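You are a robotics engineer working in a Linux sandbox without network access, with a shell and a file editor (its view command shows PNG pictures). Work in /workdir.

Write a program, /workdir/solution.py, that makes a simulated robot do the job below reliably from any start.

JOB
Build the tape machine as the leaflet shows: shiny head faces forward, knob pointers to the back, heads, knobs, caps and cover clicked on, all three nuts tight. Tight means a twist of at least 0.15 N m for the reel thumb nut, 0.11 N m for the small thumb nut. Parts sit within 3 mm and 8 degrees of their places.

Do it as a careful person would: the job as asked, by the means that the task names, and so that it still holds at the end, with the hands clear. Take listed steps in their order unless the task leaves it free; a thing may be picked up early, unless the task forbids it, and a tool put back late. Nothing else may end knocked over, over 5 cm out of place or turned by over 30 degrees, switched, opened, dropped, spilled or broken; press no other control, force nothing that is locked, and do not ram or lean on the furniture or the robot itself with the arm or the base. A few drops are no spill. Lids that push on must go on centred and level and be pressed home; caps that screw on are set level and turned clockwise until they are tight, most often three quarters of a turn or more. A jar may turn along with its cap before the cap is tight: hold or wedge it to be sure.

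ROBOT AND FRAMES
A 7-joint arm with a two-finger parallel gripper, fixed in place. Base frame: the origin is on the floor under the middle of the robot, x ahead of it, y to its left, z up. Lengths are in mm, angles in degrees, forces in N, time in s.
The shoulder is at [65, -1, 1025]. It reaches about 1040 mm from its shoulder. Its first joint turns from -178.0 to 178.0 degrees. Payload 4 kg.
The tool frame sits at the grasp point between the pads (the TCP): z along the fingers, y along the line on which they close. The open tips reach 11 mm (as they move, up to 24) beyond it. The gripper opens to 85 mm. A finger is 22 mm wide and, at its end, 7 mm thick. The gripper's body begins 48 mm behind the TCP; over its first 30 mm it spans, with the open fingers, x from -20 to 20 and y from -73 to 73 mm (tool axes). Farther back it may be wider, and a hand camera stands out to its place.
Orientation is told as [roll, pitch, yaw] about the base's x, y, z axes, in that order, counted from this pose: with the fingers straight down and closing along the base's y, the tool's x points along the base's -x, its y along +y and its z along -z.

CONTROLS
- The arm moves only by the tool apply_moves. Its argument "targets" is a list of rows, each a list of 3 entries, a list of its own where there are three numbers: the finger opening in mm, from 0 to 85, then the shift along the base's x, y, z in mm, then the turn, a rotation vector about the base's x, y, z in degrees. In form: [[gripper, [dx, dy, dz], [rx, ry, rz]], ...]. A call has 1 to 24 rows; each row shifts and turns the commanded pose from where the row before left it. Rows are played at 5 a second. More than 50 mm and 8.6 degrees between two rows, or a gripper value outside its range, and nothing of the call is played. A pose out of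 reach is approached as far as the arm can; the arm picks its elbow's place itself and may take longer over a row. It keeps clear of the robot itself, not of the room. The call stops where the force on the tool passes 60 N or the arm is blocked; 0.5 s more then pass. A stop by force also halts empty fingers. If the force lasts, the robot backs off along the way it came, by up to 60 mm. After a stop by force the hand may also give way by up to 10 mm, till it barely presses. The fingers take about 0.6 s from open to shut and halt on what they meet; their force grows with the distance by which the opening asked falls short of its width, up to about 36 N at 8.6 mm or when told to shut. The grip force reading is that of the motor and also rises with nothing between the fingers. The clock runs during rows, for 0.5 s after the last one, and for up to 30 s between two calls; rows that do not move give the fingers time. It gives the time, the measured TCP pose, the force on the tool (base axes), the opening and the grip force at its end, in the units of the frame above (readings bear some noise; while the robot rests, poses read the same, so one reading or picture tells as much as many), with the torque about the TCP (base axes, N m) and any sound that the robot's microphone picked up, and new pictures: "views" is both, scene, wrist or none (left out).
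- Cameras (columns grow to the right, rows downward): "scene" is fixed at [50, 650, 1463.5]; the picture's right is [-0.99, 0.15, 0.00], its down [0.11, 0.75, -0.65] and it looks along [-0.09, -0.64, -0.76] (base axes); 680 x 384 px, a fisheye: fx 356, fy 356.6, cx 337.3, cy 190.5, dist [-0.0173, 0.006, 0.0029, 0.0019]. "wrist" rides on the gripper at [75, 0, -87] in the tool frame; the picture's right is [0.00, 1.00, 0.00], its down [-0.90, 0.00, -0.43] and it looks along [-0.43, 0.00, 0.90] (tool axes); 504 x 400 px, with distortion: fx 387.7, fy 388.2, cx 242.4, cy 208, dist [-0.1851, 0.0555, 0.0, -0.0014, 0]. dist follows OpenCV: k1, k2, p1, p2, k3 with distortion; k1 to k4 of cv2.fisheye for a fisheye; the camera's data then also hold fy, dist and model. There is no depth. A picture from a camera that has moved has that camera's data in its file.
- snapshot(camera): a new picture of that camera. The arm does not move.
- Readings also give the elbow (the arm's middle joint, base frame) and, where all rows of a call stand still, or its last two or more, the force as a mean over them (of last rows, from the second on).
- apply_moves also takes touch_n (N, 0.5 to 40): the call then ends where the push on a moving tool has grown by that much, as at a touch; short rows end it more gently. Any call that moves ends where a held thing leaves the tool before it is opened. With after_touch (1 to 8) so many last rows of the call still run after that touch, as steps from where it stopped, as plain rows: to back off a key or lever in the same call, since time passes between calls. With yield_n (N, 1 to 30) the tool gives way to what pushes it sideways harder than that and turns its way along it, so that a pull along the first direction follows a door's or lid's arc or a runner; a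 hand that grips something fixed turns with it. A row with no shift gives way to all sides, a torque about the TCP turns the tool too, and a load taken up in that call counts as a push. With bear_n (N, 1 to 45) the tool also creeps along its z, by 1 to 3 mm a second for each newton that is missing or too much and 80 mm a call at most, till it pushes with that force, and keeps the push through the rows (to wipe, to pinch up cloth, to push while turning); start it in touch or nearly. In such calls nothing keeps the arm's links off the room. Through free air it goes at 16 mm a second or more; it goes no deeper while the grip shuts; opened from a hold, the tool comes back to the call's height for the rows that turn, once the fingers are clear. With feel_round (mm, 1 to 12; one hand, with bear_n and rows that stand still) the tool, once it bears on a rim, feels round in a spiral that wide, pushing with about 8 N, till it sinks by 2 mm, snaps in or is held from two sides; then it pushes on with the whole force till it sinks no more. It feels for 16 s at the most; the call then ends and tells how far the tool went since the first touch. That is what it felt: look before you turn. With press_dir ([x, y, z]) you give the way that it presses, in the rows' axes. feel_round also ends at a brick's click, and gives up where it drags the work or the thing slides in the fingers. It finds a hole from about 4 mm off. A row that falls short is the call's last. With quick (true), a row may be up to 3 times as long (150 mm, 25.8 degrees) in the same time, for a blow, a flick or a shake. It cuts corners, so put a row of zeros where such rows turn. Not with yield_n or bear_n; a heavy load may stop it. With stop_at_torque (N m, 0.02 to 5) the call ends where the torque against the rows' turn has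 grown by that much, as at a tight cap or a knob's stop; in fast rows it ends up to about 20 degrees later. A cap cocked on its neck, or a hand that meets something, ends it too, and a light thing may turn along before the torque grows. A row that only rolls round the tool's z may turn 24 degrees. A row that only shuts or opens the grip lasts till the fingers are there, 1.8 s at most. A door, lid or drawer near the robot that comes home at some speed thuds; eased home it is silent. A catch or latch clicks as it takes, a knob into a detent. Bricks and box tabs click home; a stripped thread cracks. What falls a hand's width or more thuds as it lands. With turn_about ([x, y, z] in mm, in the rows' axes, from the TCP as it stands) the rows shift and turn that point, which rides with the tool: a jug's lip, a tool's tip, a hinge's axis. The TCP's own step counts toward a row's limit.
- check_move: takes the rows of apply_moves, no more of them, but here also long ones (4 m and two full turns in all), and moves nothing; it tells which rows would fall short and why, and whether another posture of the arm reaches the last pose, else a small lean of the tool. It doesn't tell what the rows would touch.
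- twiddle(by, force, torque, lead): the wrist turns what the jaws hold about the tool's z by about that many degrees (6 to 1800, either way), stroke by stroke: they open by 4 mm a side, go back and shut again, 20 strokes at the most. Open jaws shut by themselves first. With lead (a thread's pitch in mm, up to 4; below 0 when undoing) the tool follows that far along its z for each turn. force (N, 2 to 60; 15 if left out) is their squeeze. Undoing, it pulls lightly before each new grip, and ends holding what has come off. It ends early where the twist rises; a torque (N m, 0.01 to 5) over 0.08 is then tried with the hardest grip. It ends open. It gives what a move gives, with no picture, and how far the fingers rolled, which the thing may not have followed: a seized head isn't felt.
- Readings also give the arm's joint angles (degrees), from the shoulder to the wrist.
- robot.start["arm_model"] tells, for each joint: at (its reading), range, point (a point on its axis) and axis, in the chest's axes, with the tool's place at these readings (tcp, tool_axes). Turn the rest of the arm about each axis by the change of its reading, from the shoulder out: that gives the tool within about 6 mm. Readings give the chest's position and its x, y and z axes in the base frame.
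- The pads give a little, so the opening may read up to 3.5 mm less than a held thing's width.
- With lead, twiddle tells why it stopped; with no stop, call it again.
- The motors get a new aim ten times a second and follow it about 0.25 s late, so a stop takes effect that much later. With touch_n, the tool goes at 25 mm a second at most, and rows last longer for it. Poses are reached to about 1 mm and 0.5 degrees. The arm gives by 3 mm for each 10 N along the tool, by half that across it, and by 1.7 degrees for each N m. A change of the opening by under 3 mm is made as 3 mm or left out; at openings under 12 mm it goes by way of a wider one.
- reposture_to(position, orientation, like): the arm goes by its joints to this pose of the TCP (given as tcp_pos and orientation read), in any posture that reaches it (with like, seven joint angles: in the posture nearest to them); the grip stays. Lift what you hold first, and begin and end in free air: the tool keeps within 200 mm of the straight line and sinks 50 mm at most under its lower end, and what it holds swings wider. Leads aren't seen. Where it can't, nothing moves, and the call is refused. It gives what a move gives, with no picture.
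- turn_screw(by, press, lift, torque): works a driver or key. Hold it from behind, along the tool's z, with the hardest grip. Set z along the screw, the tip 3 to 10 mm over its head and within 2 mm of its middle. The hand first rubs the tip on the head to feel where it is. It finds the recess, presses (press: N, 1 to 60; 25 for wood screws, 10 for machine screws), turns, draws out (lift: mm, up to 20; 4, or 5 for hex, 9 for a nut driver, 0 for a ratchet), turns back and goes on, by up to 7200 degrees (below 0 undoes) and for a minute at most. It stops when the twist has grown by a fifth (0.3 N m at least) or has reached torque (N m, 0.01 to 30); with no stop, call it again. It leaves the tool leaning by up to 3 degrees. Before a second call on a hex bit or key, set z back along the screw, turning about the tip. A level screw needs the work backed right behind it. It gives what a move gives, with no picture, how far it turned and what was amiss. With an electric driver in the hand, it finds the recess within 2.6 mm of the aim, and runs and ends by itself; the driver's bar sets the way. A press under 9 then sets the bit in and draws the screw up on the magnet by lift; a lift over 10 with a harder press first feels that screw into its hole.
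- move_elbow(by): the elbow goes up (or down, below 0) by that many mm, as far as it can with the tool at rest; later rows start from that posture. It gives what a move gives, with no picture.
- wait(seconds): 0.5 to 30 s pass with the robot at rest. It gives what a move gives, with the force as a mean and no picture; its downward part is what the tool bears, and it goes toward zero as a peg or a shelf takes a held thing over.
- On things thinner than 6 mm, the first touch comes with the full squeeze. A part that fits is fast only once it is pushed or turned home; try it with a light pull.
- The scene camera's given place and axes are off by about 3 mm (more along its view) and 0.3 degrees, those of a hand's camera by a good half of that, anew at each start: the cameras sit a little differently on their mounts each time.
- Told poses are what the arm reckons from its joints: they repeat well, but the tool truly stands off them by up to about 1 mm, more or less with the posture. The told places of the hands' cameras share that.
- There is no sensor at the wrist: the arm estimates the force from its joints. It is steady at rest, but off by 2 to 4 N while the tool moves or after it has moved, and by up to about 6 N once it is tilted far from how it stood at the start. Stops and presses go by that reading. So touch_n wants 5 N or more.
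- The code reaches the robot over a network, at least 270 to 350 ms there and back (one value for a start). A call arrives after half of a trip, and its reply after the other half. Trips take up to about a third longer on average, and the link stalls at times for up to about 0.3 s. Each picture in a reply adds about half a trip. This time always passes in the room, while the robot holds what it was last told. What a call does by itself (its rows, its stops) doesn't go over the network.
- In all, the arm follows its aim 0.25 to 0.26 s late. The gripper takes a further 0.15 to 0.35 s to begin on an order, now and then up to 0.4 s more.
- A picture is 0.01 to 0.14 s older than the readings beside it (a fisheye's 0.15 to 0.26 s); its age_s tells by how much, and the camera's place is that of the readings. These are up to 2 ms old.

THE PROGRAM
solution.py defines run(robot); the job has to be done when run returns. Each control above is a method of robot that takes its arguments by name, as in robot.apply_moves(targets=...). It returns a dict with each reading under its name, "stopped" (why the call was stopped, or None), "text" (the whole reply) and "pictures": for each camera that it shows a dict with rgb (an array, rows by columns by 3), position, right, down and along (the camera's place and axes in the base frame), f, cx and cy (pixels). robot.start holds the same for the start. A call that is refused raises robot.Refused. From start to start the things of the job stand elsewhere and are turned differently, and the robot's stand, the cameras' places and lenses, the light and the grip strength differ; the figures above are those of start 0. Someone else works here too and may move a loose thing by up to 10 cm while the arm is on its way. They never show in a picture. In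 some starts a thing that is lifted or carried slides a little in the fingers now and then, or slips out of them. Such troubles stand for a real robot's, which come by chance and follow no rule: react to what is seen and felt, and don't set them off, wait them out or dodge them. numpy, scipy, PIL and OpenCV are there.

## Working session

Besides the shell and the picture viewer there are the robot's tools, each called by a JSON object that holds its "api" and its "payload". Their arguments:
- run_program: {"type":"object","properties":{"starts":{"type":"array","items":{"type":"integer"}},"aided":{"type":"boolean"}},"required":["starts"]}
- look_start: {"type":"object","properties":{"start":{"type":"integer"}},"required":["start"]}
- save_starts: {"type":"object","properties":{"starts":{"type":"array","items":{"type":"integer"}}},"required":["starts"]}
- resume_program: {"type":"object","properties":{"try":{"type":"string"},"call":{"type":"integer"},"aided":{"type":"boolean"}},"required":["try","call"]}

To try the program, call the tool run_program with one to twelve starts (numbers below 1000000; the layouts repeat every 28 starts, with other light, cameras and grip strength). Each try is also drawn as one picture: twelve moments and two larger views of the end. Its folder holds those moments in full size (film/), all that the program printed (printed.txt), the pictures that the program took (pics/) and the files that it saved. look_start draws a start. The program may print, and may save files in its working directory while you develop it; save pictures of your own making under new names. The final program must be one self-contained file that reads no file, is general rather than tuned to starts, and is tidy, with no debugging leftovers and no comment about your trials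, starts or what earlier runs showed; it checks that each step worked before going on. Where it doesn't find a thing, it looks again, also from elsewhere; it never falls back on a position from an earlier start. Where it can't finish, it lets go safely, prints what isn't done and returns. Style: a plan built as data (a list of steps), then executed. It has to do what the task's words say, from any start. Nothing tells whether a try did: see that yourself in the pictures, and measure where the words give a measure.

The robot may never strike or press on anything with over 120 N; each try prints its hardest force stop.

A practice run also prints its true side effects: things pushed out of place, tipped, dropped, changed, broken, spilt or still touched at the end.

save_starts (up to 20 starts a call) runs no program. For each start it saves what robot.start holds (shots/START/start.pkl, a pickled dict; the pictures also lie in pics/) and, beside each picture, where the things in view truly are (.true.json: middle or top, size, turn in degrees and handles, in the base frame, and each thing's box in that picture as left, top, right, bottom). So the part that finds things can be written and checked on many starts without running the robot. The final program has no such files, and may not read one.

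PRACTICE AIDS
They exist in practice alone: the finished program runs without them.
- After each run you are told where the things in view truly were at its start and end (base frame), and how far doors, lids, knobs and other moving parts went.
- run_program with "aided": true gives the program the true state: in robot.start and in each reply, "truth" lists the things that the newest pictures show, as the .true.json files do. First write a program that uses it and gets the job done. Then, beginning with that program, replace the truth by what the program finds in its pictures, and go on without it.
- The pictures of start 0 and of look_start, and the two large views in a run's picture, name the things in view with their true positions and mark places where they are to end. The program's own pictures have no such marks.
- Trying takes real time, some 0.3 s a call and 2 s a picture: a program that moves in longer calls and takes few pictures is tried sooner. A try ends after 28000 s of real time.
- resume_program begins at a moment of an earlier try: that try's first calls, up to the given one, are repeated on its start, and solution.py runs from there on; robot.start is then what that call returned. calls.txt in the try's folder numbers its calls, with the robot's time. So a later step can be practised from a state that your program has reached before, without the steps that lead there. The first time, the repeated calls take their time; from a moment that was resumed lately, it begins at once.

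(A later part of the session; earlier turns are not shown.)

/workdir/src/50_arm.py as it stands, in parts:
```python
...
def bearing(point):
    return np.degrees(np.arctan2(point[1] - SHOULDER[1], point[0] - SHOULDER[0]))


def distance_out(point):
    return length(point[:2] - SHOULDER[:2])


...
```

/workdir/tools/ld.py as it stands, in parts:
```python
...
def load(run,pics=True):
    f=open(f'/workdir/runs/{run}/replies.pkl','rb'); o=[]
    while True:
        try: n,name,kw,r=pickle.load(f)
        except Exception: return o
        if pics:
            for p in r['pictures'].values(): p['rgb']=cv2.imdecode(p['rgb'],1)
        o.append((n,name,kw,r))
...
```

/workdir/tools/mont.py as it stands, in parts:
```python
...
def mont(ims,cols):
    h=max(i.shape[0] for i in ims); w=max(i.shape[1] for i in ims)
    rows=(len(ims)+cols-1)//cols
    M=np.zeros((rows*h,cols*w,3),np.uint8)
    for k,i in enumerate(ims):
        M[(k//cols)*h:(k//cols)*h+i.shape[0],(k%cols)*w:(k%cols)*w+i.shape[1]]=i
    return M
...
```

```bash
cd /workdir; cat src/30_view.py src/50_arm.py src/60_bench.py
```

```text
# ---------------------------------------------------------------- pictures

def tip_depth(opening):
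    """How far the finger tips reach beyond the TCP; they swing on links."""
    return 24.0 - 0.92 * (57.15 - np.sqrt(57.15 ** 2 - (opening / 2 - 4.9) ** 2))


def finger_boxes(opening):
    """Both fingers as boxes in the hand's frame, each a pair of opposite corners."""
    y, z = opening / 2, -tip_depth(opening)
    left = np.array([[(-11, y, z), (11, y + 7.5, z + 14)],
                     [(-11, y, z + 14), (11, y + 15, z + 38)],
                     [(-19, y, z + 38), (19, y + 34, z + 56)],
                     [(-20, y, z + 56), (20, min(y + 50, 73), z + 80)]])
    return np.sort(np.vstack([left, left * (1, -1, 1)]), axis=1)


def sample(image, pixels):
    """The image's values at any array of pixel places; zero outside of it."""
    flat = pixels.reshape(-1, 2).astype(np.float32)
    rows = np.resize(flat, (-(-len(flat) // 1024), 1024, 2))
    values = cv2.remap(image, rows, None, cv2.INTER_LINEAR)
    return values.reshape(rows.size // 2, -1)[:len(flat)].reshape(pixels.shape[:-1] + image.shape[2:])


class View:
    """A picture of the hand camera.

    `lens` is shared by all views and corrects the camera's told data: its place (3),
    its axes (3), its focal length, its centre (2) and its distortion.
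    """

    def __init__(self, reply, lens):
        self.told = reply["pictures"]["wrist"]
        self.lens = lens
        self.hand = pose(*reply["tcp_pos"], *reply["orientation"][::-1])
        u, _, v = np.linalg.svd([self.told[axis] for axis in ("right", "down", "along")])
        self.axes = u @ v
        self.rgb = cv2.GaussianBlur(np.asarray(self.told["rgb"], np.float32), (0, 0), 0.7)
        self.clear = np.zeros(self.rgb.shape[:2], np.float32)
        self.clear[4:-4, 4:-4] = 1
        for low, high in finger_boxes(reply["gripper_width"]):
            self.hide(carry(self.hand, grid(*np.linspace(low - 1, high + 1, 4).T)))

    def hide(self, points):
        """Leaves out what lies behind the convex body with these points."""
        pixels = self.project(points)
        pixels = pixels[pixels[:, 0] > -999]
        if len(pixels) > 2:
            cv2.fillConvexPoly(self.clear, cv2.convexHull(pixels.round().astype(np.int32)), 0)

    @property
    def eye(self):
        return self.told["position"] + self.lens[:3] @ self.axes

    def project(self, points, lens=None):
        lens, told = self.lens if lens is None else lens, self.told
        axes = cv2.Rodrigues(np.radians(lens[3:6]))[0] @ self.axes
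        local = (points - (told["position"] + lens[:3] @ self.axes)) @ axes.T
        depth = np.maximum(local[..., 2], 1e-3)
        x, y = local[..., 0] / depth, local[..., 1] / depth
        r2 = x * x + y * y
        k1, k2, p1, p2, k3 = told["dist"]
        bend = 1 + r2 * (k1 + lens[9] / 100 + r2 * (k2 + r2 * k3))
        zoom = 1 + lens[6] / 100
        pixels = np.stack([
            (x * bend + 2 * p1 * x * y + p2 * (r2 + 2 * x * x)) * told["f"] * zoom + told["cx"] + lens[7],
            (y * bend + 2 * p2 * x * y + p1 * (r2 + 2 * y * y)) * told["fy"] * zoom + told["cy"] + lens[8]], -1)
        pixels[r2 > 2.5] = -1000
        return pixels

    def shows(self, points):
        return sample(self.clear, self.project(points)) > 0.99

    def trace(self, outline, frame, lens=None):
        """The outline's pixels and its outward normals in the picture."""
        pixels = self.project(carry(frame, outline[:, :3]), lens)
        along = self.project(carry(frame, outline[:, :3] + 0.1 * np.cross((0, 0, 1), outline[:, 3:6])), lens) - pixels
        normals = np.c_[-along[:, 1], along[:, 0]]
        return pixels, normals / (length(normals)[:, None] + 1e-9)

    def edges(self, outline, frame, reach, lens=None):
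        """The edges within `reach` pixels of an outline: which points have one, where, and its normal."""
        pixels, normals = self.trace(outline, frame, lens)
        offsets = span(reach + 0.5, 0.1)
        across = pixels[:, None] + offsets[:, None] * normals[:, None]
        fall = -10 * gaussian_filter1d(sample(self.rgb, across), 5, axis=1, order=1, mode="nearest")
        strength = contrast(fall, outline[:, None, 6:])
        best = strength.argmax(1)
        found = ((strength.max(1) > 4) & (np.abs(offsets[best]) < reach)
                 & (sample(self.clear, across).min(1) > 0.99))
        return found, across[np.arange(len(best)), best][found], normals[found]

    def match(self, outline, frame, shifts, blur=1.0):
        """For each level shift of an outline, how well edges lie along it (0 to 1)."""
        _, normals = self.trace(outline, frame)
        pixels = self.project(carry(frame, outline[:, :3]) + np.c_[shifts, np.zeros(len(shifts))][:, None])
        across, along = normals * blur, normals[:, ::-1] * (blur, -blur)
        inside, outside = sample(self.rgb, pixels - across), sample(self.rgb, pixels + across)
        clutter = length(sample(self.rgb, pixels - along) - sample(self.rgb, pixels + along))
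        strength = np.maximum(contrast(inside - outside, outline[:, 6:]) - clutter, 0)
        strength /= strength + 6 + 0.04 * length(inside + outside)
        shown = sample(self.clear, pixels) > 0.99
        return (strength * shown).sum(1) / np.maximum(shown.sum(1), 0.6 * len(outline))

    def search(self, outline, frame, reach, step, turns=(0.0,)):
        """The best match of an outline near a pose, and its score."""
        shifts = grid(span(reach, step), span(reach, step))
        blur = max(1.0, 0.7 * step * self.told["f"] / length(self.eye - place_of(frame)))
        scores = np.array([self.match(outline, frame @ pose(yaw=turn), shifts, blur) for turn in turns])
        turn, shift = np.unravel_index(scores.argmax(), scores.shape)
        return pose(*shifts[shift]) @ frame @ pose(yaw=turns[turn]), scores.max()

    def score(self, outline, frame):
        return self.match(outline, frame, np.zeros((1, 2)))[0]


def contrast(difference, tint):
    return np.where(tint.any(-1), (difference * tint).sum(-1), length(difference))


def misfit(view, points, edges, lens=None):
    """How far points lie off their edges, with stray edges counting little."""
    found, pixels, normals = edges
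    error = ((view.project(points[found], lens) - pixels) * normals).sum(1) / 0.4
    return np.sign(error) * np.sqrt(np.log1p(error * error))


def refine(views, outline, frame, spread, reaches=(3.0, 2.0, 1.5)):
    """Draws an outline on to the edges in some views.

    `spread` tells how far each argument of pose() may be off; at zero it is held.
    """
    spread = np.array(spread, float)
    change = np.zeros(len(spread))
    for reach in reaches:
        edges = [view.edges(outline, frame @ pose(*change * spread), reach) for view in views]

        def errors(trial):
            points = carry(frame @ pose(*trial * spread), outline[:, :3])
            return np.concatenate([misfit(view, points, e) for view, e in zip(views, edges)] + [trial])

        change = least_squares(errors, change, max_nfev=15).x
    return frame @ pose(*change * spread)


def calibrate(views, deck, lens):
    """Fits the lens (in place) and the deck's pose to views of the deck from all round."""
    lens_spread = np.array([2, 2, 2, 0.2, 0.2, 0.2, 1, 1.5, 1.5, 0.5])
    arm_spread = np.array([0.2, 0.2, 0.2, 0.03, 0.03, 0.03])

    def unpack(values):
        lenses = [values[4:14] + np.r_[slack * arm_spread, np.zeros(4)] for slack in values[14:].reshape(-1, 6)]
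        return deck @ pose(*values[:4]), lenses

    values = np.r_[np.zeros(4), lens, np.zeros(6 * len(views))]
    for reach in (7.0, 4.0, 2.5, 1.5):
        frame, lenses = unpack(values)
        edges = [view.edges(DECK_OUTLINE, frame, reach, own) for view, own in zip(views, lenses)]

        def errors(trial):
            frame, lenses = unpack(trial)
            points = carry(frame, DECK_OUTLINE[:, :3])
            priors = [[(frame[2, 3] - DECK_Z) / 0.3], trial[4:14] / lens_spread, trial[14:]]
            return np.concatenate([misfit(view, points, e, own) for view, e, own in zip(views, edges, lenses)]
                                  + priors)

        values = least_squares(errors, values, max_nfev=10).x
    lens[:] = values[4:14]
    return unpack(values)[0]


# ---------------------------------------------------------------- the arm

SHOULDER = np.array([60.0, 0.0, 1025.0])
WRIST = (0.0, 0.0, 309.5)
NEAREST, FARTHEST = 262.0, 716.0      # how far the wrist may be from the shoulder
BODY_BOXES = np.array([[(-38, -66, 62), (38, 66, 145)],        # gripper
                       [(-102, -26, 74), (-20, 26, 125)],      # hand camera
                       [(-85, -48, 135), (47, 48, 200)],       # flange
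                       [(-47, -47, 200), (47, 47, 350)]], float)


class Trouble(Exception):
    """Something did not go as it should."""


def bearing(point):
    return np.degrees(np.arctan2(point[1] - SHOULDER[1], point[0] - SHOULDER[0]))


def distance_out(point):
    return length(point[:2] - SHOULDER[:2])


def around(radius, angle, z):
    return np.array([*(SHOULDER[:2] + radius * np.array([np.cos(np.radians(angle)), np.sin(np.radians(angle))])), z])


def stretch(hand):
    return length(carry(hand, WRIST) - SHOULDER)


def reachable(hand):
    return NEAREST <= stretch(hand) <= FARTHEST


def twist_of(hand):
    """The hand's turn against the arm; the last joint has its stops at 0 and 360."""
    return (yaw_of(hand) - bearing(place_of(hand))) % 360


def eased(hand):
    """A pose in free air, leaned outward or inward as far as the arm needs to reach it."""
    outward = pose(*place_of(hand), bearing(place_of(hand)))
    way = -1 if stretch(hand) > FARTHEST else 1
    for lean in np.arange(0, 50, 0.5):
        leaned = outward @ pose(pitch=way * lean) @ inverse(outward) @ hand
        if reachable(leaned):
            break
    return leaned


def aimed(target, distance, yaw, pitch):
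    """The hand's pose from which its camera has a point in the middle of its picture."""
    sight = carry(pose(yaw=yaw, pitch=pitch), np.array([-75, 0, 87]) + distance * np.array([0.43, 0, -0.903]))
    return pose(*(target - sight), yaw, pitch)


def clearance(hand, opening, obstacles, load=()):
    """The least distance of any obstacle point from the hand and its load's boxes; below 0 inside."""
    points = carry(inverse(hand), obstacles[length(obstacles[:, :2] - hand[:2, 3]) < 330])
    boxes = np.vstack([BODY_BOXES, finger_boxes(opening), *load])
    room = 4.0 * (np.arange(len(boxes)) < len(BODY_BOXES))
    points = points[(np.abs(points[:, :2]) < 130).all(1) & (points[:, 2] > -75)]
    if not len(points):
        return 30.0
    beyond = np.maximum(boxes[:, None, 0] - points, points - boxes[:, None, 1])
    distances = length(np.maximum(beyond, 0)) + np.minimum(beyond.max(-1), 0)
    return min(30.0, (distances.min(1) - room).min())


class Arm:
    def __init__(self, robot):
        self.robot = robot
        self.reply = robot.start
        self.opening = min(85.0, self.width)
        self.lens = np.zeros(10)

    @property
    def hand(self):
        return pose(*self.reply["tcp_pos"], *self.reply["orientation"][::-1])

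    @property
    def width(self):
        return self.reply["gripper_width"]

    def call(self, control, **arguments):
        self.reply = getattr(self.robot, control)(**arguments)
        return self.reply

    def rows(self, poses, step):
        rows, last = [], self.hand
        for target in poses:
            shift, turn = place_of(target) - place_of(last), turn_between(last, target)
            count = int(max(length(shift) / step, length(turn) / 8.4)) + 1
            rows += [[float(self.opening), (shift / count).tolist(), (turn / count).tolist()]] * count
            last = target
        return rows

    def still(self, count):
        return [[float(self.opening), [0, 0, 0], [0, 0, 0]]] * count

    def move(self, *poses, step=48.0, rest=0, look=False, **options):
        """Goes straight through some poses; a stop ends the move."""
        rows = self.rows(poses, step) + self.still(rest + 2 * look)
        for first in range(0, len(rows), 24):
            views = "wrist" if look and first + 24 >= len(rows) else "none"
            self.call("apply_moves", targets=rows[first:first + 24], views=views, **options)
            if self.reply["stopped"]:
                break
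        return self.view() if look else self.reply

    def view(self):
        if "wrist" not in (self.reply.get("pictures") or {}):
            self.reply = {**self.reply, "pictures": self.robot.snapshot(camera="wrist")["pictures"]}
        return View(self.reply, self.lens)

    def set_fingers(self, opening, look=False):
        self.opening = float(np.clip(opening, 0, 85))
        self.call("apply_moves", targets=self.still(3), views="wrist" if look else "none")
        return self.view() if look else self.reply

    def settle(self, target, tolerance=0.15):
        for _ in range(3):
            if length(place_of(self.hand) - place_of(target)) < tolerance:
                break
            self.move(target, rest=1)

    def unfold(self, height):
        """Brings the arm into its plain posture, the elbow up, in free air."""
        x, y, _ = place_of(self.hand)
        self.move(eased(pose(x, y, max(height, self.hand[2, 3]), yaw_of(self.hand))))
        angle = bearing((x, y))
        self.call("reposture_to", position=around(400, angle, height).tolist(),
                  orientation=[0, 0, wrap(angle + 180)], like=[angle, 15, 0, 80, 0, 85, 0])

    def polar(self, hand, twist):
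        roll, pitch, _ = Rotation.from_matrix(hand[:3, :3]).as_euler("xyz", degrees=True)
        return np.array([distance_out(place_of(hand)), bearing(place_of(hand)), hand[2, 3], twist, pitch, roll])

    def route(self, goal, height, inner=None):
        """The poses on a way to a goal: up to a height, round the arm's foot, and down."""
        def whole(hand):
            return Rotation.from_matrix(hand[:3, :3]).as_euler("xyz", degrees=True)[2] - bearing(place_of(hand))

        joint = self.reply["joint angles"][6] + 180
        start = self.polar(self.hand, joint + wrap(whole(self.hand) - joint))
        end = self.polar(goal, whole(goal) % 360)
        stations = np.array([start, start, start, end, end, end])
        stations[1:-1, 2] = np.maximum(stations[1:-1, 2], height)
        if inner:
            stations[2:4, 0] = np.minimum(stations[2:4, 0], inner)
        poses = []
        for a, b in zip(stations, stations[1:]):
            shift, change = b - a, np.abs(b - a)
            far = length([change[0], change[2], np.radians(change[1]) * max(a[0], b[0])])
            count = int(np.ceil(max(far / 46, length([shift[1] + shift[3], shift[4], shift[5]]) / 8) - 1e-3))
            for radius, angle, z, twist, pitch, roll in np.linspace(a, b, count + 1)[1:]:
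                poses.append(eased(pose(*around(radius, angle, z), angle + twist, pitch, roll)))
        return poses[:-1] + [goal]


# ---------------------------------------------------------------- what stands on the bench

LEAFLET_HALF, LEAFLET_DEPTH, LEAFLET_HEIGHT = 212.0, 193.0, 266.0
LEAFLET_LEAN = 135.0     # how far its top lies behind its foot, which is its frame's x axis

CHASSIS_POINTS = np.vstack(
    [rectangle(-162, 162, -112, 112, z, step=5.0)[:, :3] for z in (-50, -32, -15, 2)]
    + [circle(radius, z, x=x, y=y, count=6)[:, :3] for x, y, radius, height in POSTS
       for z in np.arange(height, 0, -10)])
LEAFLET_POINTS = np.vstack(
    [[(x, foot + (LEAFLET_LEAN - foot) * share, LEAFLET_HEIGHT * share)
      for x, share in grid(span(LEAFLET_HALF, 13.25), np.linspace(0, 1, 22))] for foot in (0, LEAFLET_DEPTH)])


@dataclass(eq=False)
class Part:
    kind: Kind
    frame: np.ndarray

    def points(self):
        return carry(self.frame, self.kind.body())


@dataclass
class Bench:
    deck: np.ndarray = None
    leaflet: np.ndarray = None
    loose: list = field(default_factory=list)
    built: list = field(default_factory=list)

    def seat(self, step):
        return self.deck @ pose(*step.seat)

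    def mounted(self):
        return [Part(step.kind, self.seat(step)) for step in self.built]

    def obstacles(self, but=None):
        clouds = [part.points() for part in self.loose + self.mounted() if part is not but]
        for frame, points in ((self.deck, CHASSIS_POINTS), (self.leaflet, LEAFLET_POINTS)):
            if frame is not None:
                clouds.append(carry(frame, points))
        return np.vstack(clouds + [np.zeros((0, 3))])
```

```bash
cd /workdir; cat dev/rec.py dev/e2.py dev/e3.py; cat tools/ld.py tools/lg.py tools/mont.py; cat mk.sh; ls runs; ls runs/008_start1
```

```text
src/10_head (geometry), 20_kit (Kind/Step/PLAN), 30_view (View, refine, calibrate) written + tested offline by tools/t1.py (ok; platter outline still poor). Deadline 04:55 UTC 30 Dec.
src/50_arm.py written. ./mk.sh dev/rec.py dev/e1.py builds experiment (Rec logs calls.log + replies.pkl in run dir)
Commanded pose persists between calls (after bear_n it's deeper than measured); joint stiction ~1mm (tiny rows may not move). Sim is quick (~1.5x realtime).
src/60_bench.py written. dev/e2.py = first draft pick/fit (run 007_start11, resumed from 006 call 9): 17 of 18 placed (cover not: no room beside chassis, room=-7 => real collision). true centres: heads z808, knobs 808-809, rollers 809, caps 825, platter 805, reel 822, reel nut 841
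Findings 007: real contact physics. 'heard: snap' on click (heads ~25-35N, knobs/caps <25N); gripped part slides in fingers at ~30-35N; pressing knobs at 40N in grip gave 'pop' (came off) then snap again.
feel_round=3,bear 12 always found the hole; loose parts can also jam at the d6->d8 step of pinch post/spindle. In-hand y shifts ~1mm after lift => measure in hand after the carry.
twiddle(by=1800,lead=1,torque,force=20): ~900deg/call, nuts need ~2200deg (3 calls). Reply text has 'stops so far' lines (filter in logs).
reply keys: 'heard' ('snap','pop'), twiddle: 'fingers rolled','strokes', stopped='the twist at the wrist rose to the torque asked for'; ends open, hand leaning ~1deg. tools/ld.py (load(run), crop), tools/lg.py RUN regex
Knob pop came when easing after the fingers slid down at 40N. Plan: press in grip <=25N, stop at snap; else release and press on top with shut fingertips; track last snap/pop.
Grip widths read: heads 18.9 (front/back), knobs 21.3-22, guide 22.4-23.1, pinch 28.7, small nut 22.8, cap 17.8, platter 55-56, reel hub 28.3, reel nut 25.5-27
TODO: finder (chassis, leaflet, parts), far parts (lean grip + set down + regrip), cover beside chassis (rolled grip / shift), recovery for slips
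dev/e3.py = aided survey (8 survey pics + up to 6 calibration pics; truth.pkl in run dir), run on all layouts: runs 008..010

# ---- dev only
import pickle, time, os, traceback
np.set_printoptions(suppress=True,precision=2,linewidth=200)
class Rec:
    def __init__(s,robot,verbose=False):
        s.r=robot; s.start=robot.start; s.Refused=robot.Refused; s.n=0; s.truth={}; s.verbose=verbose
        s.f=open('calls.log','w'); s.p=open('replies.pkl','wb'); s.keep('start',{},robot.start)
    def keep(s,name,kw,r):
        for t in r.get('truth',[]) or []: s.truth[(t['name'],tuple(t['centre']))]=t
        q=dict(r); q['pictures']={k:{**v,'rgb':cv2.imencode('.jpg',np.ascontiguousarray(v['rgb']),[1,97,cv2.IMWRITE_JPEG_SAMPLING_FACTOR,cv2.IMWRITE_JPEG_SAMPLING_FACTOR_444])[1]} for k,v in (r.get('pictures') or {}).items() if k=='wrist'}
        pickle.dump((s.n,name,kw,q),s.p); s.p.flush()
        k={a:b for a,b in kw.items() if a not in('targets','views')}
        if 'targets' in kw: k['d']=np.round(np.sum([t[1] for t in kw['targets']],0),1).tolist(); k['g']=round(kw['targets'][-1][0],1); k['n']=len(kw['targets'])
        known=('t:','tcp_pos','orientation','force:','mean force','torque:','gripper_width','finger_force','joint angles','elbow','chest','joints allow','pictures','stops so far')
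        ex=' | '.join(l for l in r.get('text','').split('\n') if l and not l.startswith(known))
        line=f"{s.n} t{r.get('t')} {name.replace('apply_moves','mv')} {k} -> {r.get('tcp_pos')} {r.get('orientation')} F{r.get('force')} w{r.get('gripper_width')} ff{r.get('finger_force')} {'PIC ' if q['pictures'] else ''}{ex}".replace("'",'').replace(', ',',')
        s.f.write(line+'\n'); s.f.flush()
        if s.verbose: print(line)
    def note(s,*a): s.f.write('## '+' '.join(map(str,a))+'\n'); s.f.flush()
    def __getattr__(s,name):
        def f(**kw):
            r=getattr(s.r,name)(**kw); s.n+=1; s.keep(name,kw,r); return r
        return f
def run(robot):
    rb=Rec(robot); a=Arm(rb); B=Bench()
    lens,B.deck,truth=pickle.load(open('/workdir/dev/state.pkl','rb')); a.lens[:]=lens
    for t in truth.values():
        k=[q for q in KINDS if q.name==t['name']]
        if k: B.loose.append(Part(k[0],pose(*t['centre'][:2],BENCH_Z,t['yaw'])@pose(y=-k[0].middle)))
        if 'leaflet' in t['name']: B.leaflet=pose(*t['centre'][:2],BENCH_Z,t['yaw'])@pose(y=-96.5)
    print(len(B.loose))
    def room(h,w,O): return min(clearance(raised(h,z),w,O) for z in (0,12,30))
    def cost(h,w,O): return -min(room(h,w,O),10)+max(0,abs(twist_of(h)-180)-60)/25+(100 if not reachable(h) else 0)
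    def travel(h,**k): return a.move(*a.route(h,895),**k)
    def bear(n,rows=4,**k): return a.call('apply_moves',targets=a.still(rows),bear_n=n,**k)
    for step in PLAN:
        k=step.kind; part=[p for p in B.loose if p.kind is k][0]; O=B.obstacles(part); seat=B.seat(step)
        rb.note(step)
        turns=k.flats or np.arange(0,360,10)
        cp=[cost(part.frame@k.hold(t),k.width(t)+10,O) for t in turns]; cq=[cost(seat@k.hold(t),k.width(t)+7,O) for t in turns]
        if k.symmetry: tp=tq=turns[np.argmin(np.add(cp,cq))]
        else: tp=turns[np.argmin(cp)]; tq=turns[np.argmin(cq)]
        w=k.width(tp); a.opening=w+12
        v=travel(raised(part.frame@k.hold(tp),65),look=True)
        f,s=v.search(k.outline,part.frame,6,.7,span(8,4) if k.symmetry else (0,)); f=refine([v],k.outline,f,(2,2,0,5*bool(k.symmetry)))
        g=f@k.hold(tp); rb.note('found',place_of(f)-place_of(part.frame),s,'room',room(g,w+10,O),room(seat@k.hold(tq),w+7,O))
        a.move(raised(g,12)); v2=a.move(g,step=6,look=True)
        f2=refine([v2],k.outline,f,(2,2,0,5*bool(k.symmetry))); f3=refine([v,v2],k.outline,f,(2,2,2,5*bool(k.symmetry)))
        rb.note('near',place_of(f2)-place_of(f),place_of(f3)-place_of(f),'hand err',place_of(a.hand)-place_of(g))
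        v3=a.set_fingers(0,look=True)
        f4=refine([v3],k.outline,f2,(2,2,0,5*bool(k.symmetry)),(5,3,2,1.5)); held=inverse(a.hand)@f4
        rb.note('held',place_of(held),wrap(yaw_of(held)+tp),v3.score(k.outline,f4))
        B.loose.remove(part)
        if not k.symmetry: held=held@pose(yaw=tp-tq)
        goal=seat@k.hold(tq); up=step.entry-step.seat[2]
        v=travel(raised(goal,up+50),look=True)
        f5=refine([v],k.outline,v.hand@held,(2,2,0,5*bool(k.symmetry)),(5,3,2,1.5)); h5=inverse(v.hand)@f5
        v.hide(carry(f5,k.body()))
        for p in B.mounted(): v.hide(p.points())
        d=refine([v],DECK_OUTLINE,B.deck,(1,1,0,.2))
        rb.note('carried',place_of(h5)-place_of(held),v.score(k.outline,f5),'deck',place_of(d)-place_of(B.deck),v.shows(carry(d,DECK_OUTLINE[:,:3])).sum())
        seat=d@pose(*step.seat); goal=seat@inverse(held)
        goal=pose(*place_of(goal),yaw_of(goal)); goal=pose(*(place_of(seat)-place_of(goal@held)))@goal
        def rel(tag): rb.note(tag,place_of(inverse(seat)@a.hand@held))
        a.move(raised(goal,up+10)); a.move(raised(goal,up+3),step=4); a.settle(raised(goal,up+3),.3); rel('over')
        a.move(raised(goal,-4),step=2,touch_n=6); rel('touch')
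        bear(10); rel('bear')
        if a.hand[2,3]-goal[2,3]>up-2.5 and k.fit!='screw':
            bear(12,feel_round=3); rel('felt')
        if k.fit=='click':
            bear(25,6); rel('25'); bear(40,6); rel('40')
        if k.fit=='screw':
            bear(4)
            for i in range(4):
                a.call('twiddle',by=1800,lead=1.0,torque=k.torque*1.4,force=20); rel('tw')
                if a.reply['stopped']: break
            a.opening=w+8
        else:
            bear(2,6); rel('eased')
        a.set_fingers(w+7)
        v=a.move(raised(a.hand,45),look=True)
        f,s=v.search(k.outline,seat,4,.5); f=refine([v],k.outline,f,(2,2,0,5*bool(k.symmetry))); rb.note('result',place_of(inverse(seat)@f),s)
        B.built.append(step)
    a.move(raised(a.hand,100))
    travel(pose(455,-30,1000,180),look=True)
def run(robot):
    rb=Rec(robot); a=Arm(rb); B=Bench()
    c=[t for t in rb.truth.values() if 'chassis' in t['name']][0]; B.deck=pose(*c['centre'][:2],DECK_Z,c['yaw'])
    a.opening=0; a.unfold(1100); b=bearing(place_of(B.deck))
    for r,d,pitch,dist in [(340,-50,25,450),(340,0,25,450),(340,50,25,450)]+[(670,d,33,455) for d in (50,25,0,-25,-50)]:
        a.move(*a.route(eased(aimed(around(r,b+d,BENCH_Z),dist,b+d+180,pitch)),1060),look=True)
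    for t in rb.truth.values():
        if 'leaflet' in t['name']: B.leaflet=pose(*t['centre'][:2],BENCH_Z,t['yaw'])@pose(y=-96.5)
    O=B.obstacles()
    for tw,pitch,dist,(x,y) in ((120,0,260,(-50,-30)),(50,0,300,(0,-20)),(90,15,240,(40,-40)),(180,-10,280,(0,-20)),(250,0,200,(10,-60)),(310,0,300,(0,-20))):
        g=eased(aimed(carry(B.deck,(x,y,0)),dist,b+tw,pitch))
        for h,inner in ((895,None),(895,400),(1060,None)):
            R=a.route(g,h,inner)
            if min(clearance(p,0,O) for p in R)>12: a.move(*R,look=True); break
    pickle.dump(rb.truth,open('truth.pkl','wb'))
import pickle,glob,sys,os
os.environ.setdefault('OMP_NUM_THREADS','1')
exec(''.join(open(f).read() for f in sorted(glob.glob('/workdir/src/*.py'))))
sys.path.insert(0,'/workdir/tools'); from mont import mont
np.set_printoptions(suppress=True,precision=2,linewidth=200)
def load(run,pics=True):
    f=open(f'/workdir/runs/{run}/replies.pkl','rb'); o=[]
    while True:
        try: n,name,kw,r=pickle.load(f)
        except Exception: return o
        if pics:
            for p in r['pictures'].values(): p['rgb']=cv2.imdecode(p['rgb'],1)
        o.append((n,name,kw,r))
def crop(v,outline,frame,size=230,half=None,draw=True):
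    u=v.project(carry(frame,outline[:,:3])); c=(u.max(0)+u.min(0))/2; h=half or (u.max(0)-u.min(0)).max()*.8
    s=size/2/h; M=np.array([[s,0,size/2-s*c[0]],[0,s,size/2-s*c[1]]])
    im=cv2.warpAffine(np.ascontiguousarray(v.told['rgb'][...,::-1]),M,(size,size),flags=cv2.INTER_CUBIC)
    im=(255*(im/255.)**.7).astype(np.uint8)
    if draw:
        for p in (u-c)*s+size/2: cv2.circle(im,tuple((p*16).astype(int).tolist()),12,(0,255,0),-1,cv2.LINE_AA,4)
    return im
import sys,re
# compact view of a calls.log: lg.py RUN [regex]
pat=sys.argv[2] if len(sys.argv)>2 else None
for l in open(f'/workdir/runs/{sys.argv[1]}/calls.log'):
    l=l.rstrip().replace('the force on the tool changed by as much as was asked; the commanded pose now lies on the rows line,as far along as the tool got','TOUCH')
    if pat is None or re.search(pat,l): print(l)
import pickle,numpy as np,cv2,sys
def mont(ims,cols):
    h=max(i.shape[0] for i in ims); w=max(i.shape[1] for i in ims)
    rows=(len(ims)+cols-1)//cols
    M=np.zeros((rows*h,cols*w,3),np.uint8)
    for k,i in enumerate(ims):
        M[(k//cols)*h:(k//cols)*h+i.shape[0],(k%cols)*w:(k%cols)*w+i.shape[1]]=i
    return M
if __name__=='__main__':
    out=sys.argv[1]; cols=int(sys.argv[2]); sc=float(sys.argv[3])
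    ims=[]
    for f in sys.argv[4:]:
        i=cv2.imread(f); i=cv2.resize(i,None,fx=sc,fy=sc,interpolation=cv2.INTER_AREA if sc<1 else cv2.INTER_CUBIC)
        cv2.putText(i,'/'.join(f.split('/')[-3::2])[-28:],(3,12),0,0.4,(0,255,255),1)
        ims.append(i)
    cv2.imwrite(out,mont(ims,cols))
#!/bin/bash
# ./mk.sh [dev files...] : src + dev files -> solution.py
cd /workdir; cat src/*.py "$@" > solution.py; python3 -m py_compile solution.py
002_start1
004_start11
005_start11
005_start5
006_start11
007_start11
008_start0
008_start1
008_start2
008_start3
008_start4
008_start5
008_start6
008_start7
008_start8
008_start9
calls.log
calls.txt
film
film.png
pics
printed.txt
replies.pkl
solution.py
truth.pkl
```

View /workdir/start0/pics/000_wrist.png

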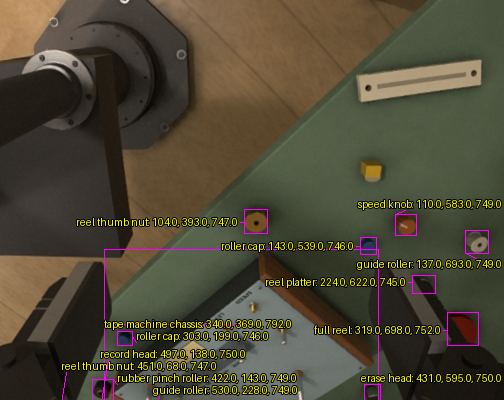

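```bash
cd /workdir; cat > tools/sv.py <<'EOF'
exec(open('/workdir/tools/ld.py').read())
run=sys.argv[1]
R=load(run)
ims=[r['pictures']['wrist']['rgb'][...,::-1] for n,name,kw,r in R if 'wrist' in r['pictures']]
a,b=(int(x) for x in sys.argv[2].split(':')) if len(sys.argv)>2 else (0,len(ims))
ims=[cv2.resize(np.ascontiguousarray(i),None,fx=.8,fy=.8,interpolation=cv2.INTER_AREA) for i in ims[a:b]]
for k,i in enumerate(ims): cv2.putText(i,str(k+a),(3,14),0,.5,(0,255,255),1)
cv2.imwrite('/workdir/v/a.png',mont(ims,3 if len(ims)<10 else 4))
EOF
python3 tools/sv.py 008_start3 0:9; cat runs/008_start0/calls.log | cut -c1-250; cat runs/008_start0/printed.txt | tail -5; python3 tools/lg.py 008_start3 | cut -c1-200
```

```text
0 t0.0 start {} -> [-38.2,374.3,1080.5] [0.0,0.0,0.0] F[0.0,0.0,0.0] w85.0 ff0.2 PIC 
1 t2.1 mv {d: [0.0,-0.0,19.5],g: 0.0,n: 1} -> [-37.5,374.0,1100.3] [0.0,0.1,-0.1] F[0.4,-0.7,0.2] w0.0 ff28.7 
           ~~~~~~~~~~~~^^
Refused: it found no way there; nothing moved
0 t0.0 start {} -> [369.5,273.6,1040.5] [0.0,0.0,0.0] F[0.0,0.0,0.0] w85.1 ff0.0 PIC
1 t1.1 mv {d: [0.0,-0.0,59.5],g: 0.0,n: 2} -> [369.5,273.1,1100.4] [0.1,-0.2,0.0] F[-0.7,0.3,-0.8] w0.0 ff31.1
2 t8.9 reposture_to {position: [359.6891697677122,264.927162676724,1100.0],orientation: [0,0,np.float64(-138.52310997284252)],like: [np.float64(41.47689002715748),15,0,80,0,85,0]} -> [359.7,265.0,1099
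3 t11.4 mv {d: [9.3,-219.0,-20.3],g: 0.0,n: 8} -> [369.0,46.1,1079.5] [0.2,25.0,-171.5] F[-1.1,1.7,-1.5] w0.0 ff31.5 PIC
4 t14.2 mv {d: [-145.6,220.2,0.0],g: 0.0,n: 9} -> [223.3,266.3,1079.4] [-0.1,24.8,-121.9] F[-0.3,2.0,-0.1] w0.0 ff30.7 PIC
5 t16.6 mv {d: [-262.3,30.0,0.1],g: 0.0,n: 9} -> [-1.7,306.3,1079.6] [-0.2,24.9,-78.7] F[-1.2,1.7,1.9] w0.0 ff31.1 PIC out of reach,approached as far as the arm can: row 7 (row 7: the arm would meet t
6 t17.9 mv {d: [-126.7,257.9,-2.3],g: 0.0,n: 9} -> [-1.9,307.3,1079.5] [-0.3,24.9,-78.8] F[-1.3,2.1,1.5] w0.0 ff31.2 PIC out of reach,approached as far as the arm can: row 1 (row 1: the arm would meet
7 t20.9 mv {d: [129.5,283.6,-2.2],g: 0.0,n: 10} -> [128.4,591.2,1077.0] [-0.2,33.2,-96.3] F[-1.5,0.8,2.9] w0.0 ff31.6 PIC
8 t23.5 mv {d: [242.7,-84.2,0.3],g: 0.0,n: 8} -> [370.8,506.0,1077.7] [0.0,33.0,-121.5] F[-1.4,1.3,-0.2] w0.0 ff31.0 PIC
9 t26.1 mv {d: [185.4,-178.0,-0.4],g: 0.0,n: 8} -> [555.9,328.7,1077.5] [0.3,32.8,-146.7] F[0.8,1.6,1.0] w0.0 ff31.0 PIC
10 t28.7 mv {d: [92.4,-241.1,-0.2],g: 0.0,n: 8} -> [648.3,87.6,1077.8] [0.1,33.0,-171.0] F[0.6,1.6,-0.4] w0.0 ff31.2 PIC
11 t32.7 mv {d: [-326.8,384.5,-132.0],g: 0.0,n: 15} -> [320.9,472.6,944.6] [0.3,0.2,178.4] F[-0.1,-0.3,0.8] w0.0 ff31.4 PIC
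12 t35.9 mv {d: [22.8,-79.7,37.3],g: 0.0,n: 11} -> [344.1,392.8,981.9] [-0.4,-0.1,108.6] F[0.3,2.3,-0.5] w0.0 ff31.3 PIC
13 t38.5 mv {d: [-9.5,12.0,-51.3],g: 0.0,n: 8} -> [335.0,404.7,929.6] [0.1,15.1,148.3] F[0.8,1.1,-0.7] w0.0 ff30.8 PIC
14 t42.3 mv {d: [30.1,102.1,23.8],g: 0.0,n: 14} -> [364.8,506.6,953.9] [0.0,-10.0,-121.8] F[0.4,1.7,-0.4] w0.0 ff31.2 PIC
15 t45.8 mv {d: [-66.9,-88.9,-62.3],g: 0.0,n: 12} -> [297.9,417.7,891.8] [0.2,-0.3,-51.5] F[-0.7,0.1,2.8] w0.0 ff31.3 PIC
16 t49.0 mv {d: [-24.7,18.5,90.1],g: 0.0,n: 11} -> [273.7,436.8,982.2] [0.0,0.4,8.8] F[-0.9,-0.3,-0.6] w0.0 ff31.4 PIC
```

View /workdir/v/a.png

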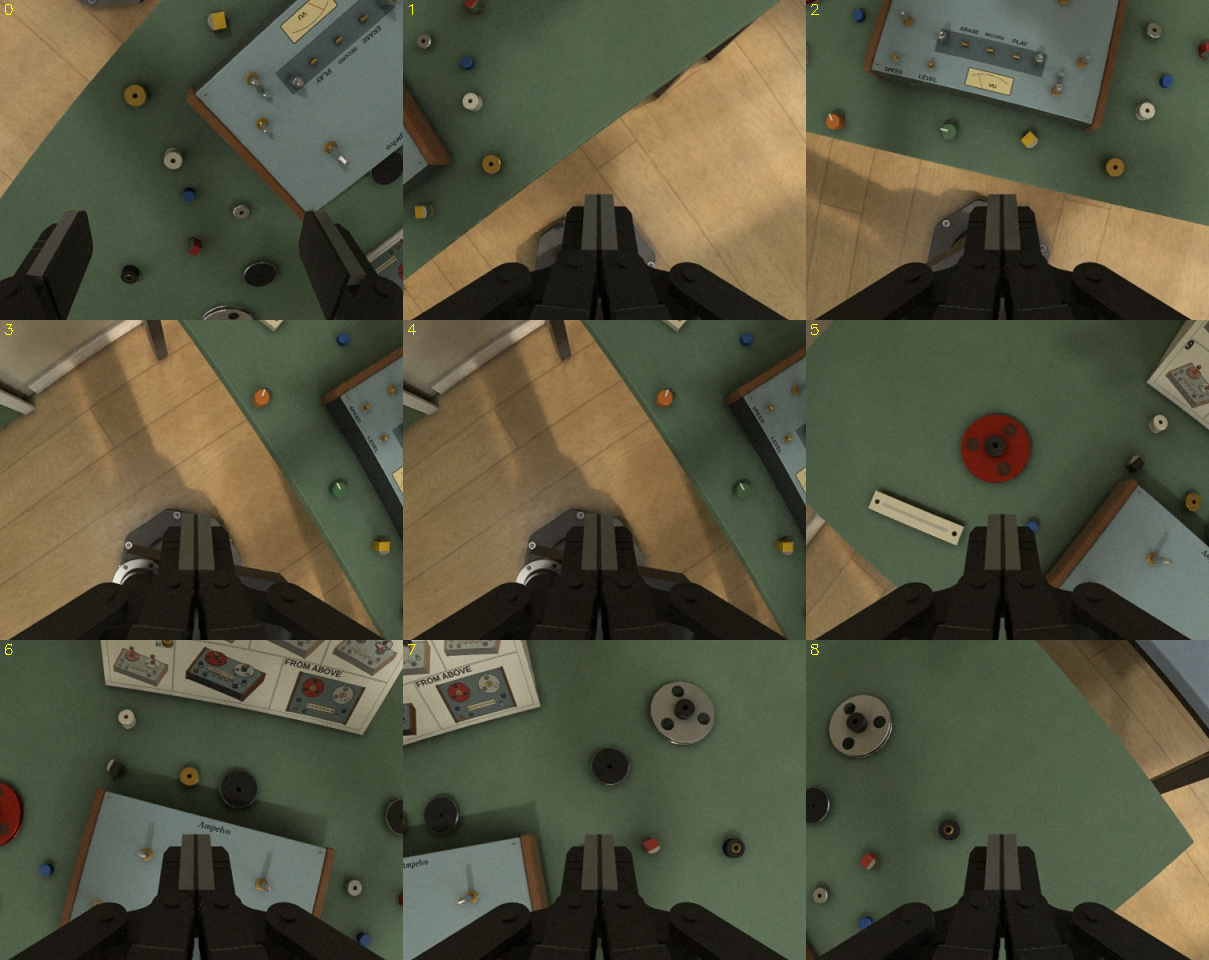

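```bash
cd /workdir; grep -h -o "out of reach.*" runs/008_start*/calls.log | cut -c1-330 | sort | uniq -c; grep -l "out of reach" runs/008_start*/calls.log; cat > tools/q.py <<'EOF'
exec(open('/workdir/tools/ld.py').read())
for s in range(28):
    st=pickle.load(open(f'/workdir/shots/{s}/start.pkl','rb'))
    import json
    T=[]
    for f in glob.glob(f'/workdir/shots/{s}/pics/*true.json'):
        j=json.load(open(f)); T+= j if isinstance(j,list) else j.get('things',[])
    c=[t for t in T if 'chassis' in t['name']]
    p=np.array(st['tcp_pos'])
    print(s,p,'az %.0f'%bearing(p),np.round(st['joint angles']),c and ('chassis r %.0f az %.0f yaw %.0f'%(distance_out(np.array(c[0]['centre'])),bearing(c[0]['centre']),c[0]['yaw'])))
EOF
python3 tools/q.py
```

```text
      1 out of reach,approached as far as the arm can: row 1 (row 1: the arm would meet the robots body; short by 10.0 mm and 0.0 degrees)
      1 out of reach,approached as far as the arm can: row 1 (row 1: the arm would meet the robots body; short by 40.0 mm and 1.0 degrees)
      1 out of reach,approached as far as the arm can: row 6 (row 6: the arm would meet the robots body; short by 24.0 mm and 4.0 degrees)
      1 out of reach,approached as far as the arm can: row 7 (row 7: the arm would meet the robots body; short by 39.0 mm and 7.0 degrees)
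runs/008_start2/calls.log
runs/008_start3/calls.log
0 [ -38.2  374.3 1080.5] az 105 [ 84.  12. -26.  88.   5.  81.  70.] chassis r 463 az 53 yaw -45
1 [ 416.6  195.3 1033. ] az 29 [  0.  18. -38.  91.  12.  74. 140.] chassis r 595 az 48 yaw 134
2 [ 525.5  138.8 1094. ] az 17 [ -6.  29. -40.  66.  18.  91. 150.] chassis r 530 az 62 yaw -45
3 [ 369.5  273.6 1040.5] az 41 [ 34.  16. -10.  90.   3.  75. 136.] chassis r 537 az 58 yaw -46
4 [ 251.9  384.3 1027.4] az 63 [ 63.  18.   0.  89.   0.  74. 117.] chassis r 547 az 42 yaw 140
5 [ 458.4  -36.2 1042.6] az -5 [124. -50.  75.  94.  49.  99. 134.] chassis r 394 az -4 yaw -88
6 [ 451.5  -86.5 1090.4] az -12 [   1.   12.   18.   85.   -4.   84. -163.] chassis r 420 az 17 yaw 85
7 [ 360.1 -285.7 1029.8] az -44 [ -38.   16.    8.   91.   -2.   73. -134.] chassis r 438 az -52 yaw 46
8 [ 126.5  354.9 1107.5] az 79 [ 79.   6.  -0.  88.   0.  85. 101.] chassis r 513 az 46 yaw -45
9 [ 475.5 -118.2 1088.9] az -16 [   7.   18.   33.   80.   -9.   85. -155.] chassis r 485 az 23 yaw -88
10 [ 335.3  314.6 1012.5] az 49 [ 47.  17.  -2.  93.   1.  70. 131.] chassis r 469 az 54 yaw -45
11 [ 498.5   -8.8 1062.2] az -1 [-39.  30. -63.  80.  26.  86. 157.] chassis r 396 az -4 yaw -90
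12 [ 450.9   88.9 1096.7] az 13 [-32.  24. -68.  82.  22.  89. 145.] chassis r 545 az 61 yaw -139
13 [ 437.5 -141.1 1093.3] az -20 [  -2.   13.   24.   84.   -5.   84. -154.] chassis r 477 az -8 yaw -7
14 [ 304.6  344.  1093.5] az 55 [ 55.  15.   1.  80.  -0.  85. 126.] chassis r 455 az 9 yaw -91
15 [ 463.  -284.6 1038.3] az -35 [ -18.   27.   29.   75.  -13.   81. -134.] chassis r 446 az 4 yaw -2
16 [ 361.5  285.1 1093.1] az 43 [ 38.  14.  -8.  81.   2.  84. 135.] chassis r 557 az 58 yaw -45
17 [ 453.8  140.5 1097.5] az 20 [-16.  22. -53.  79.  17.  88. 144.] chassis r 553 az 10 yaw -87
18 [ 421.4  184.1 1092.7] az 27 [  4.  15. -31.  82.   8.  84. 145.] chassis r 552 az 12 yaw -91
19 [ 395.9 -233.8 1106.1] az -35 [ -16.   13.   25.   81.   -6.   87. -139.] chassis r 457 az 0 yaw 3
20 [ 290.2 -338.9 1089.5] az -56 [ -53.   13.    3.   83.   -1.   84. -123.] chassis r 462 az -3 yaw 167
21 [ 469.5  273.8 1017.6] az 34 [ 24.  28. -16.  77.   8.  77. 140.] chassis r 422 az -3 yaw -90
22 [ 415.  236. 1086.] az 34 [ 22.  17. -16.  80.   5.  84. 142.] chassis r 502 az 48 yaw -45
23 [ 345.7 -303.  1053.7] az -47 [ -46.   15.    1.   87.   -0.   78. -133.] chassis r 414 az -48 yaw -135
24 [ -11.3  376.4 1097.9] az 101 [95. 10. -7. 86.  1. 84. 78.] chassis r 565 az 55 yaw -40
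25 [ 187.3  326.3 1098.1] az 69 [ 67.   5.  -2.  91.   0.  83. 111.] chassis r 463 az 47 yaw -45
26 [ 424.1   50.9 1066.7] az 8 [-47.  25. -80.  92.  25.  84. 145.] chassis r 508 az 49 yaw -43
27 [  12.5  376.1 1059.3] az 97 [96. 10. -1. 93.  0. 77. 83.] chassis r 512 az 59 yaw -44
```

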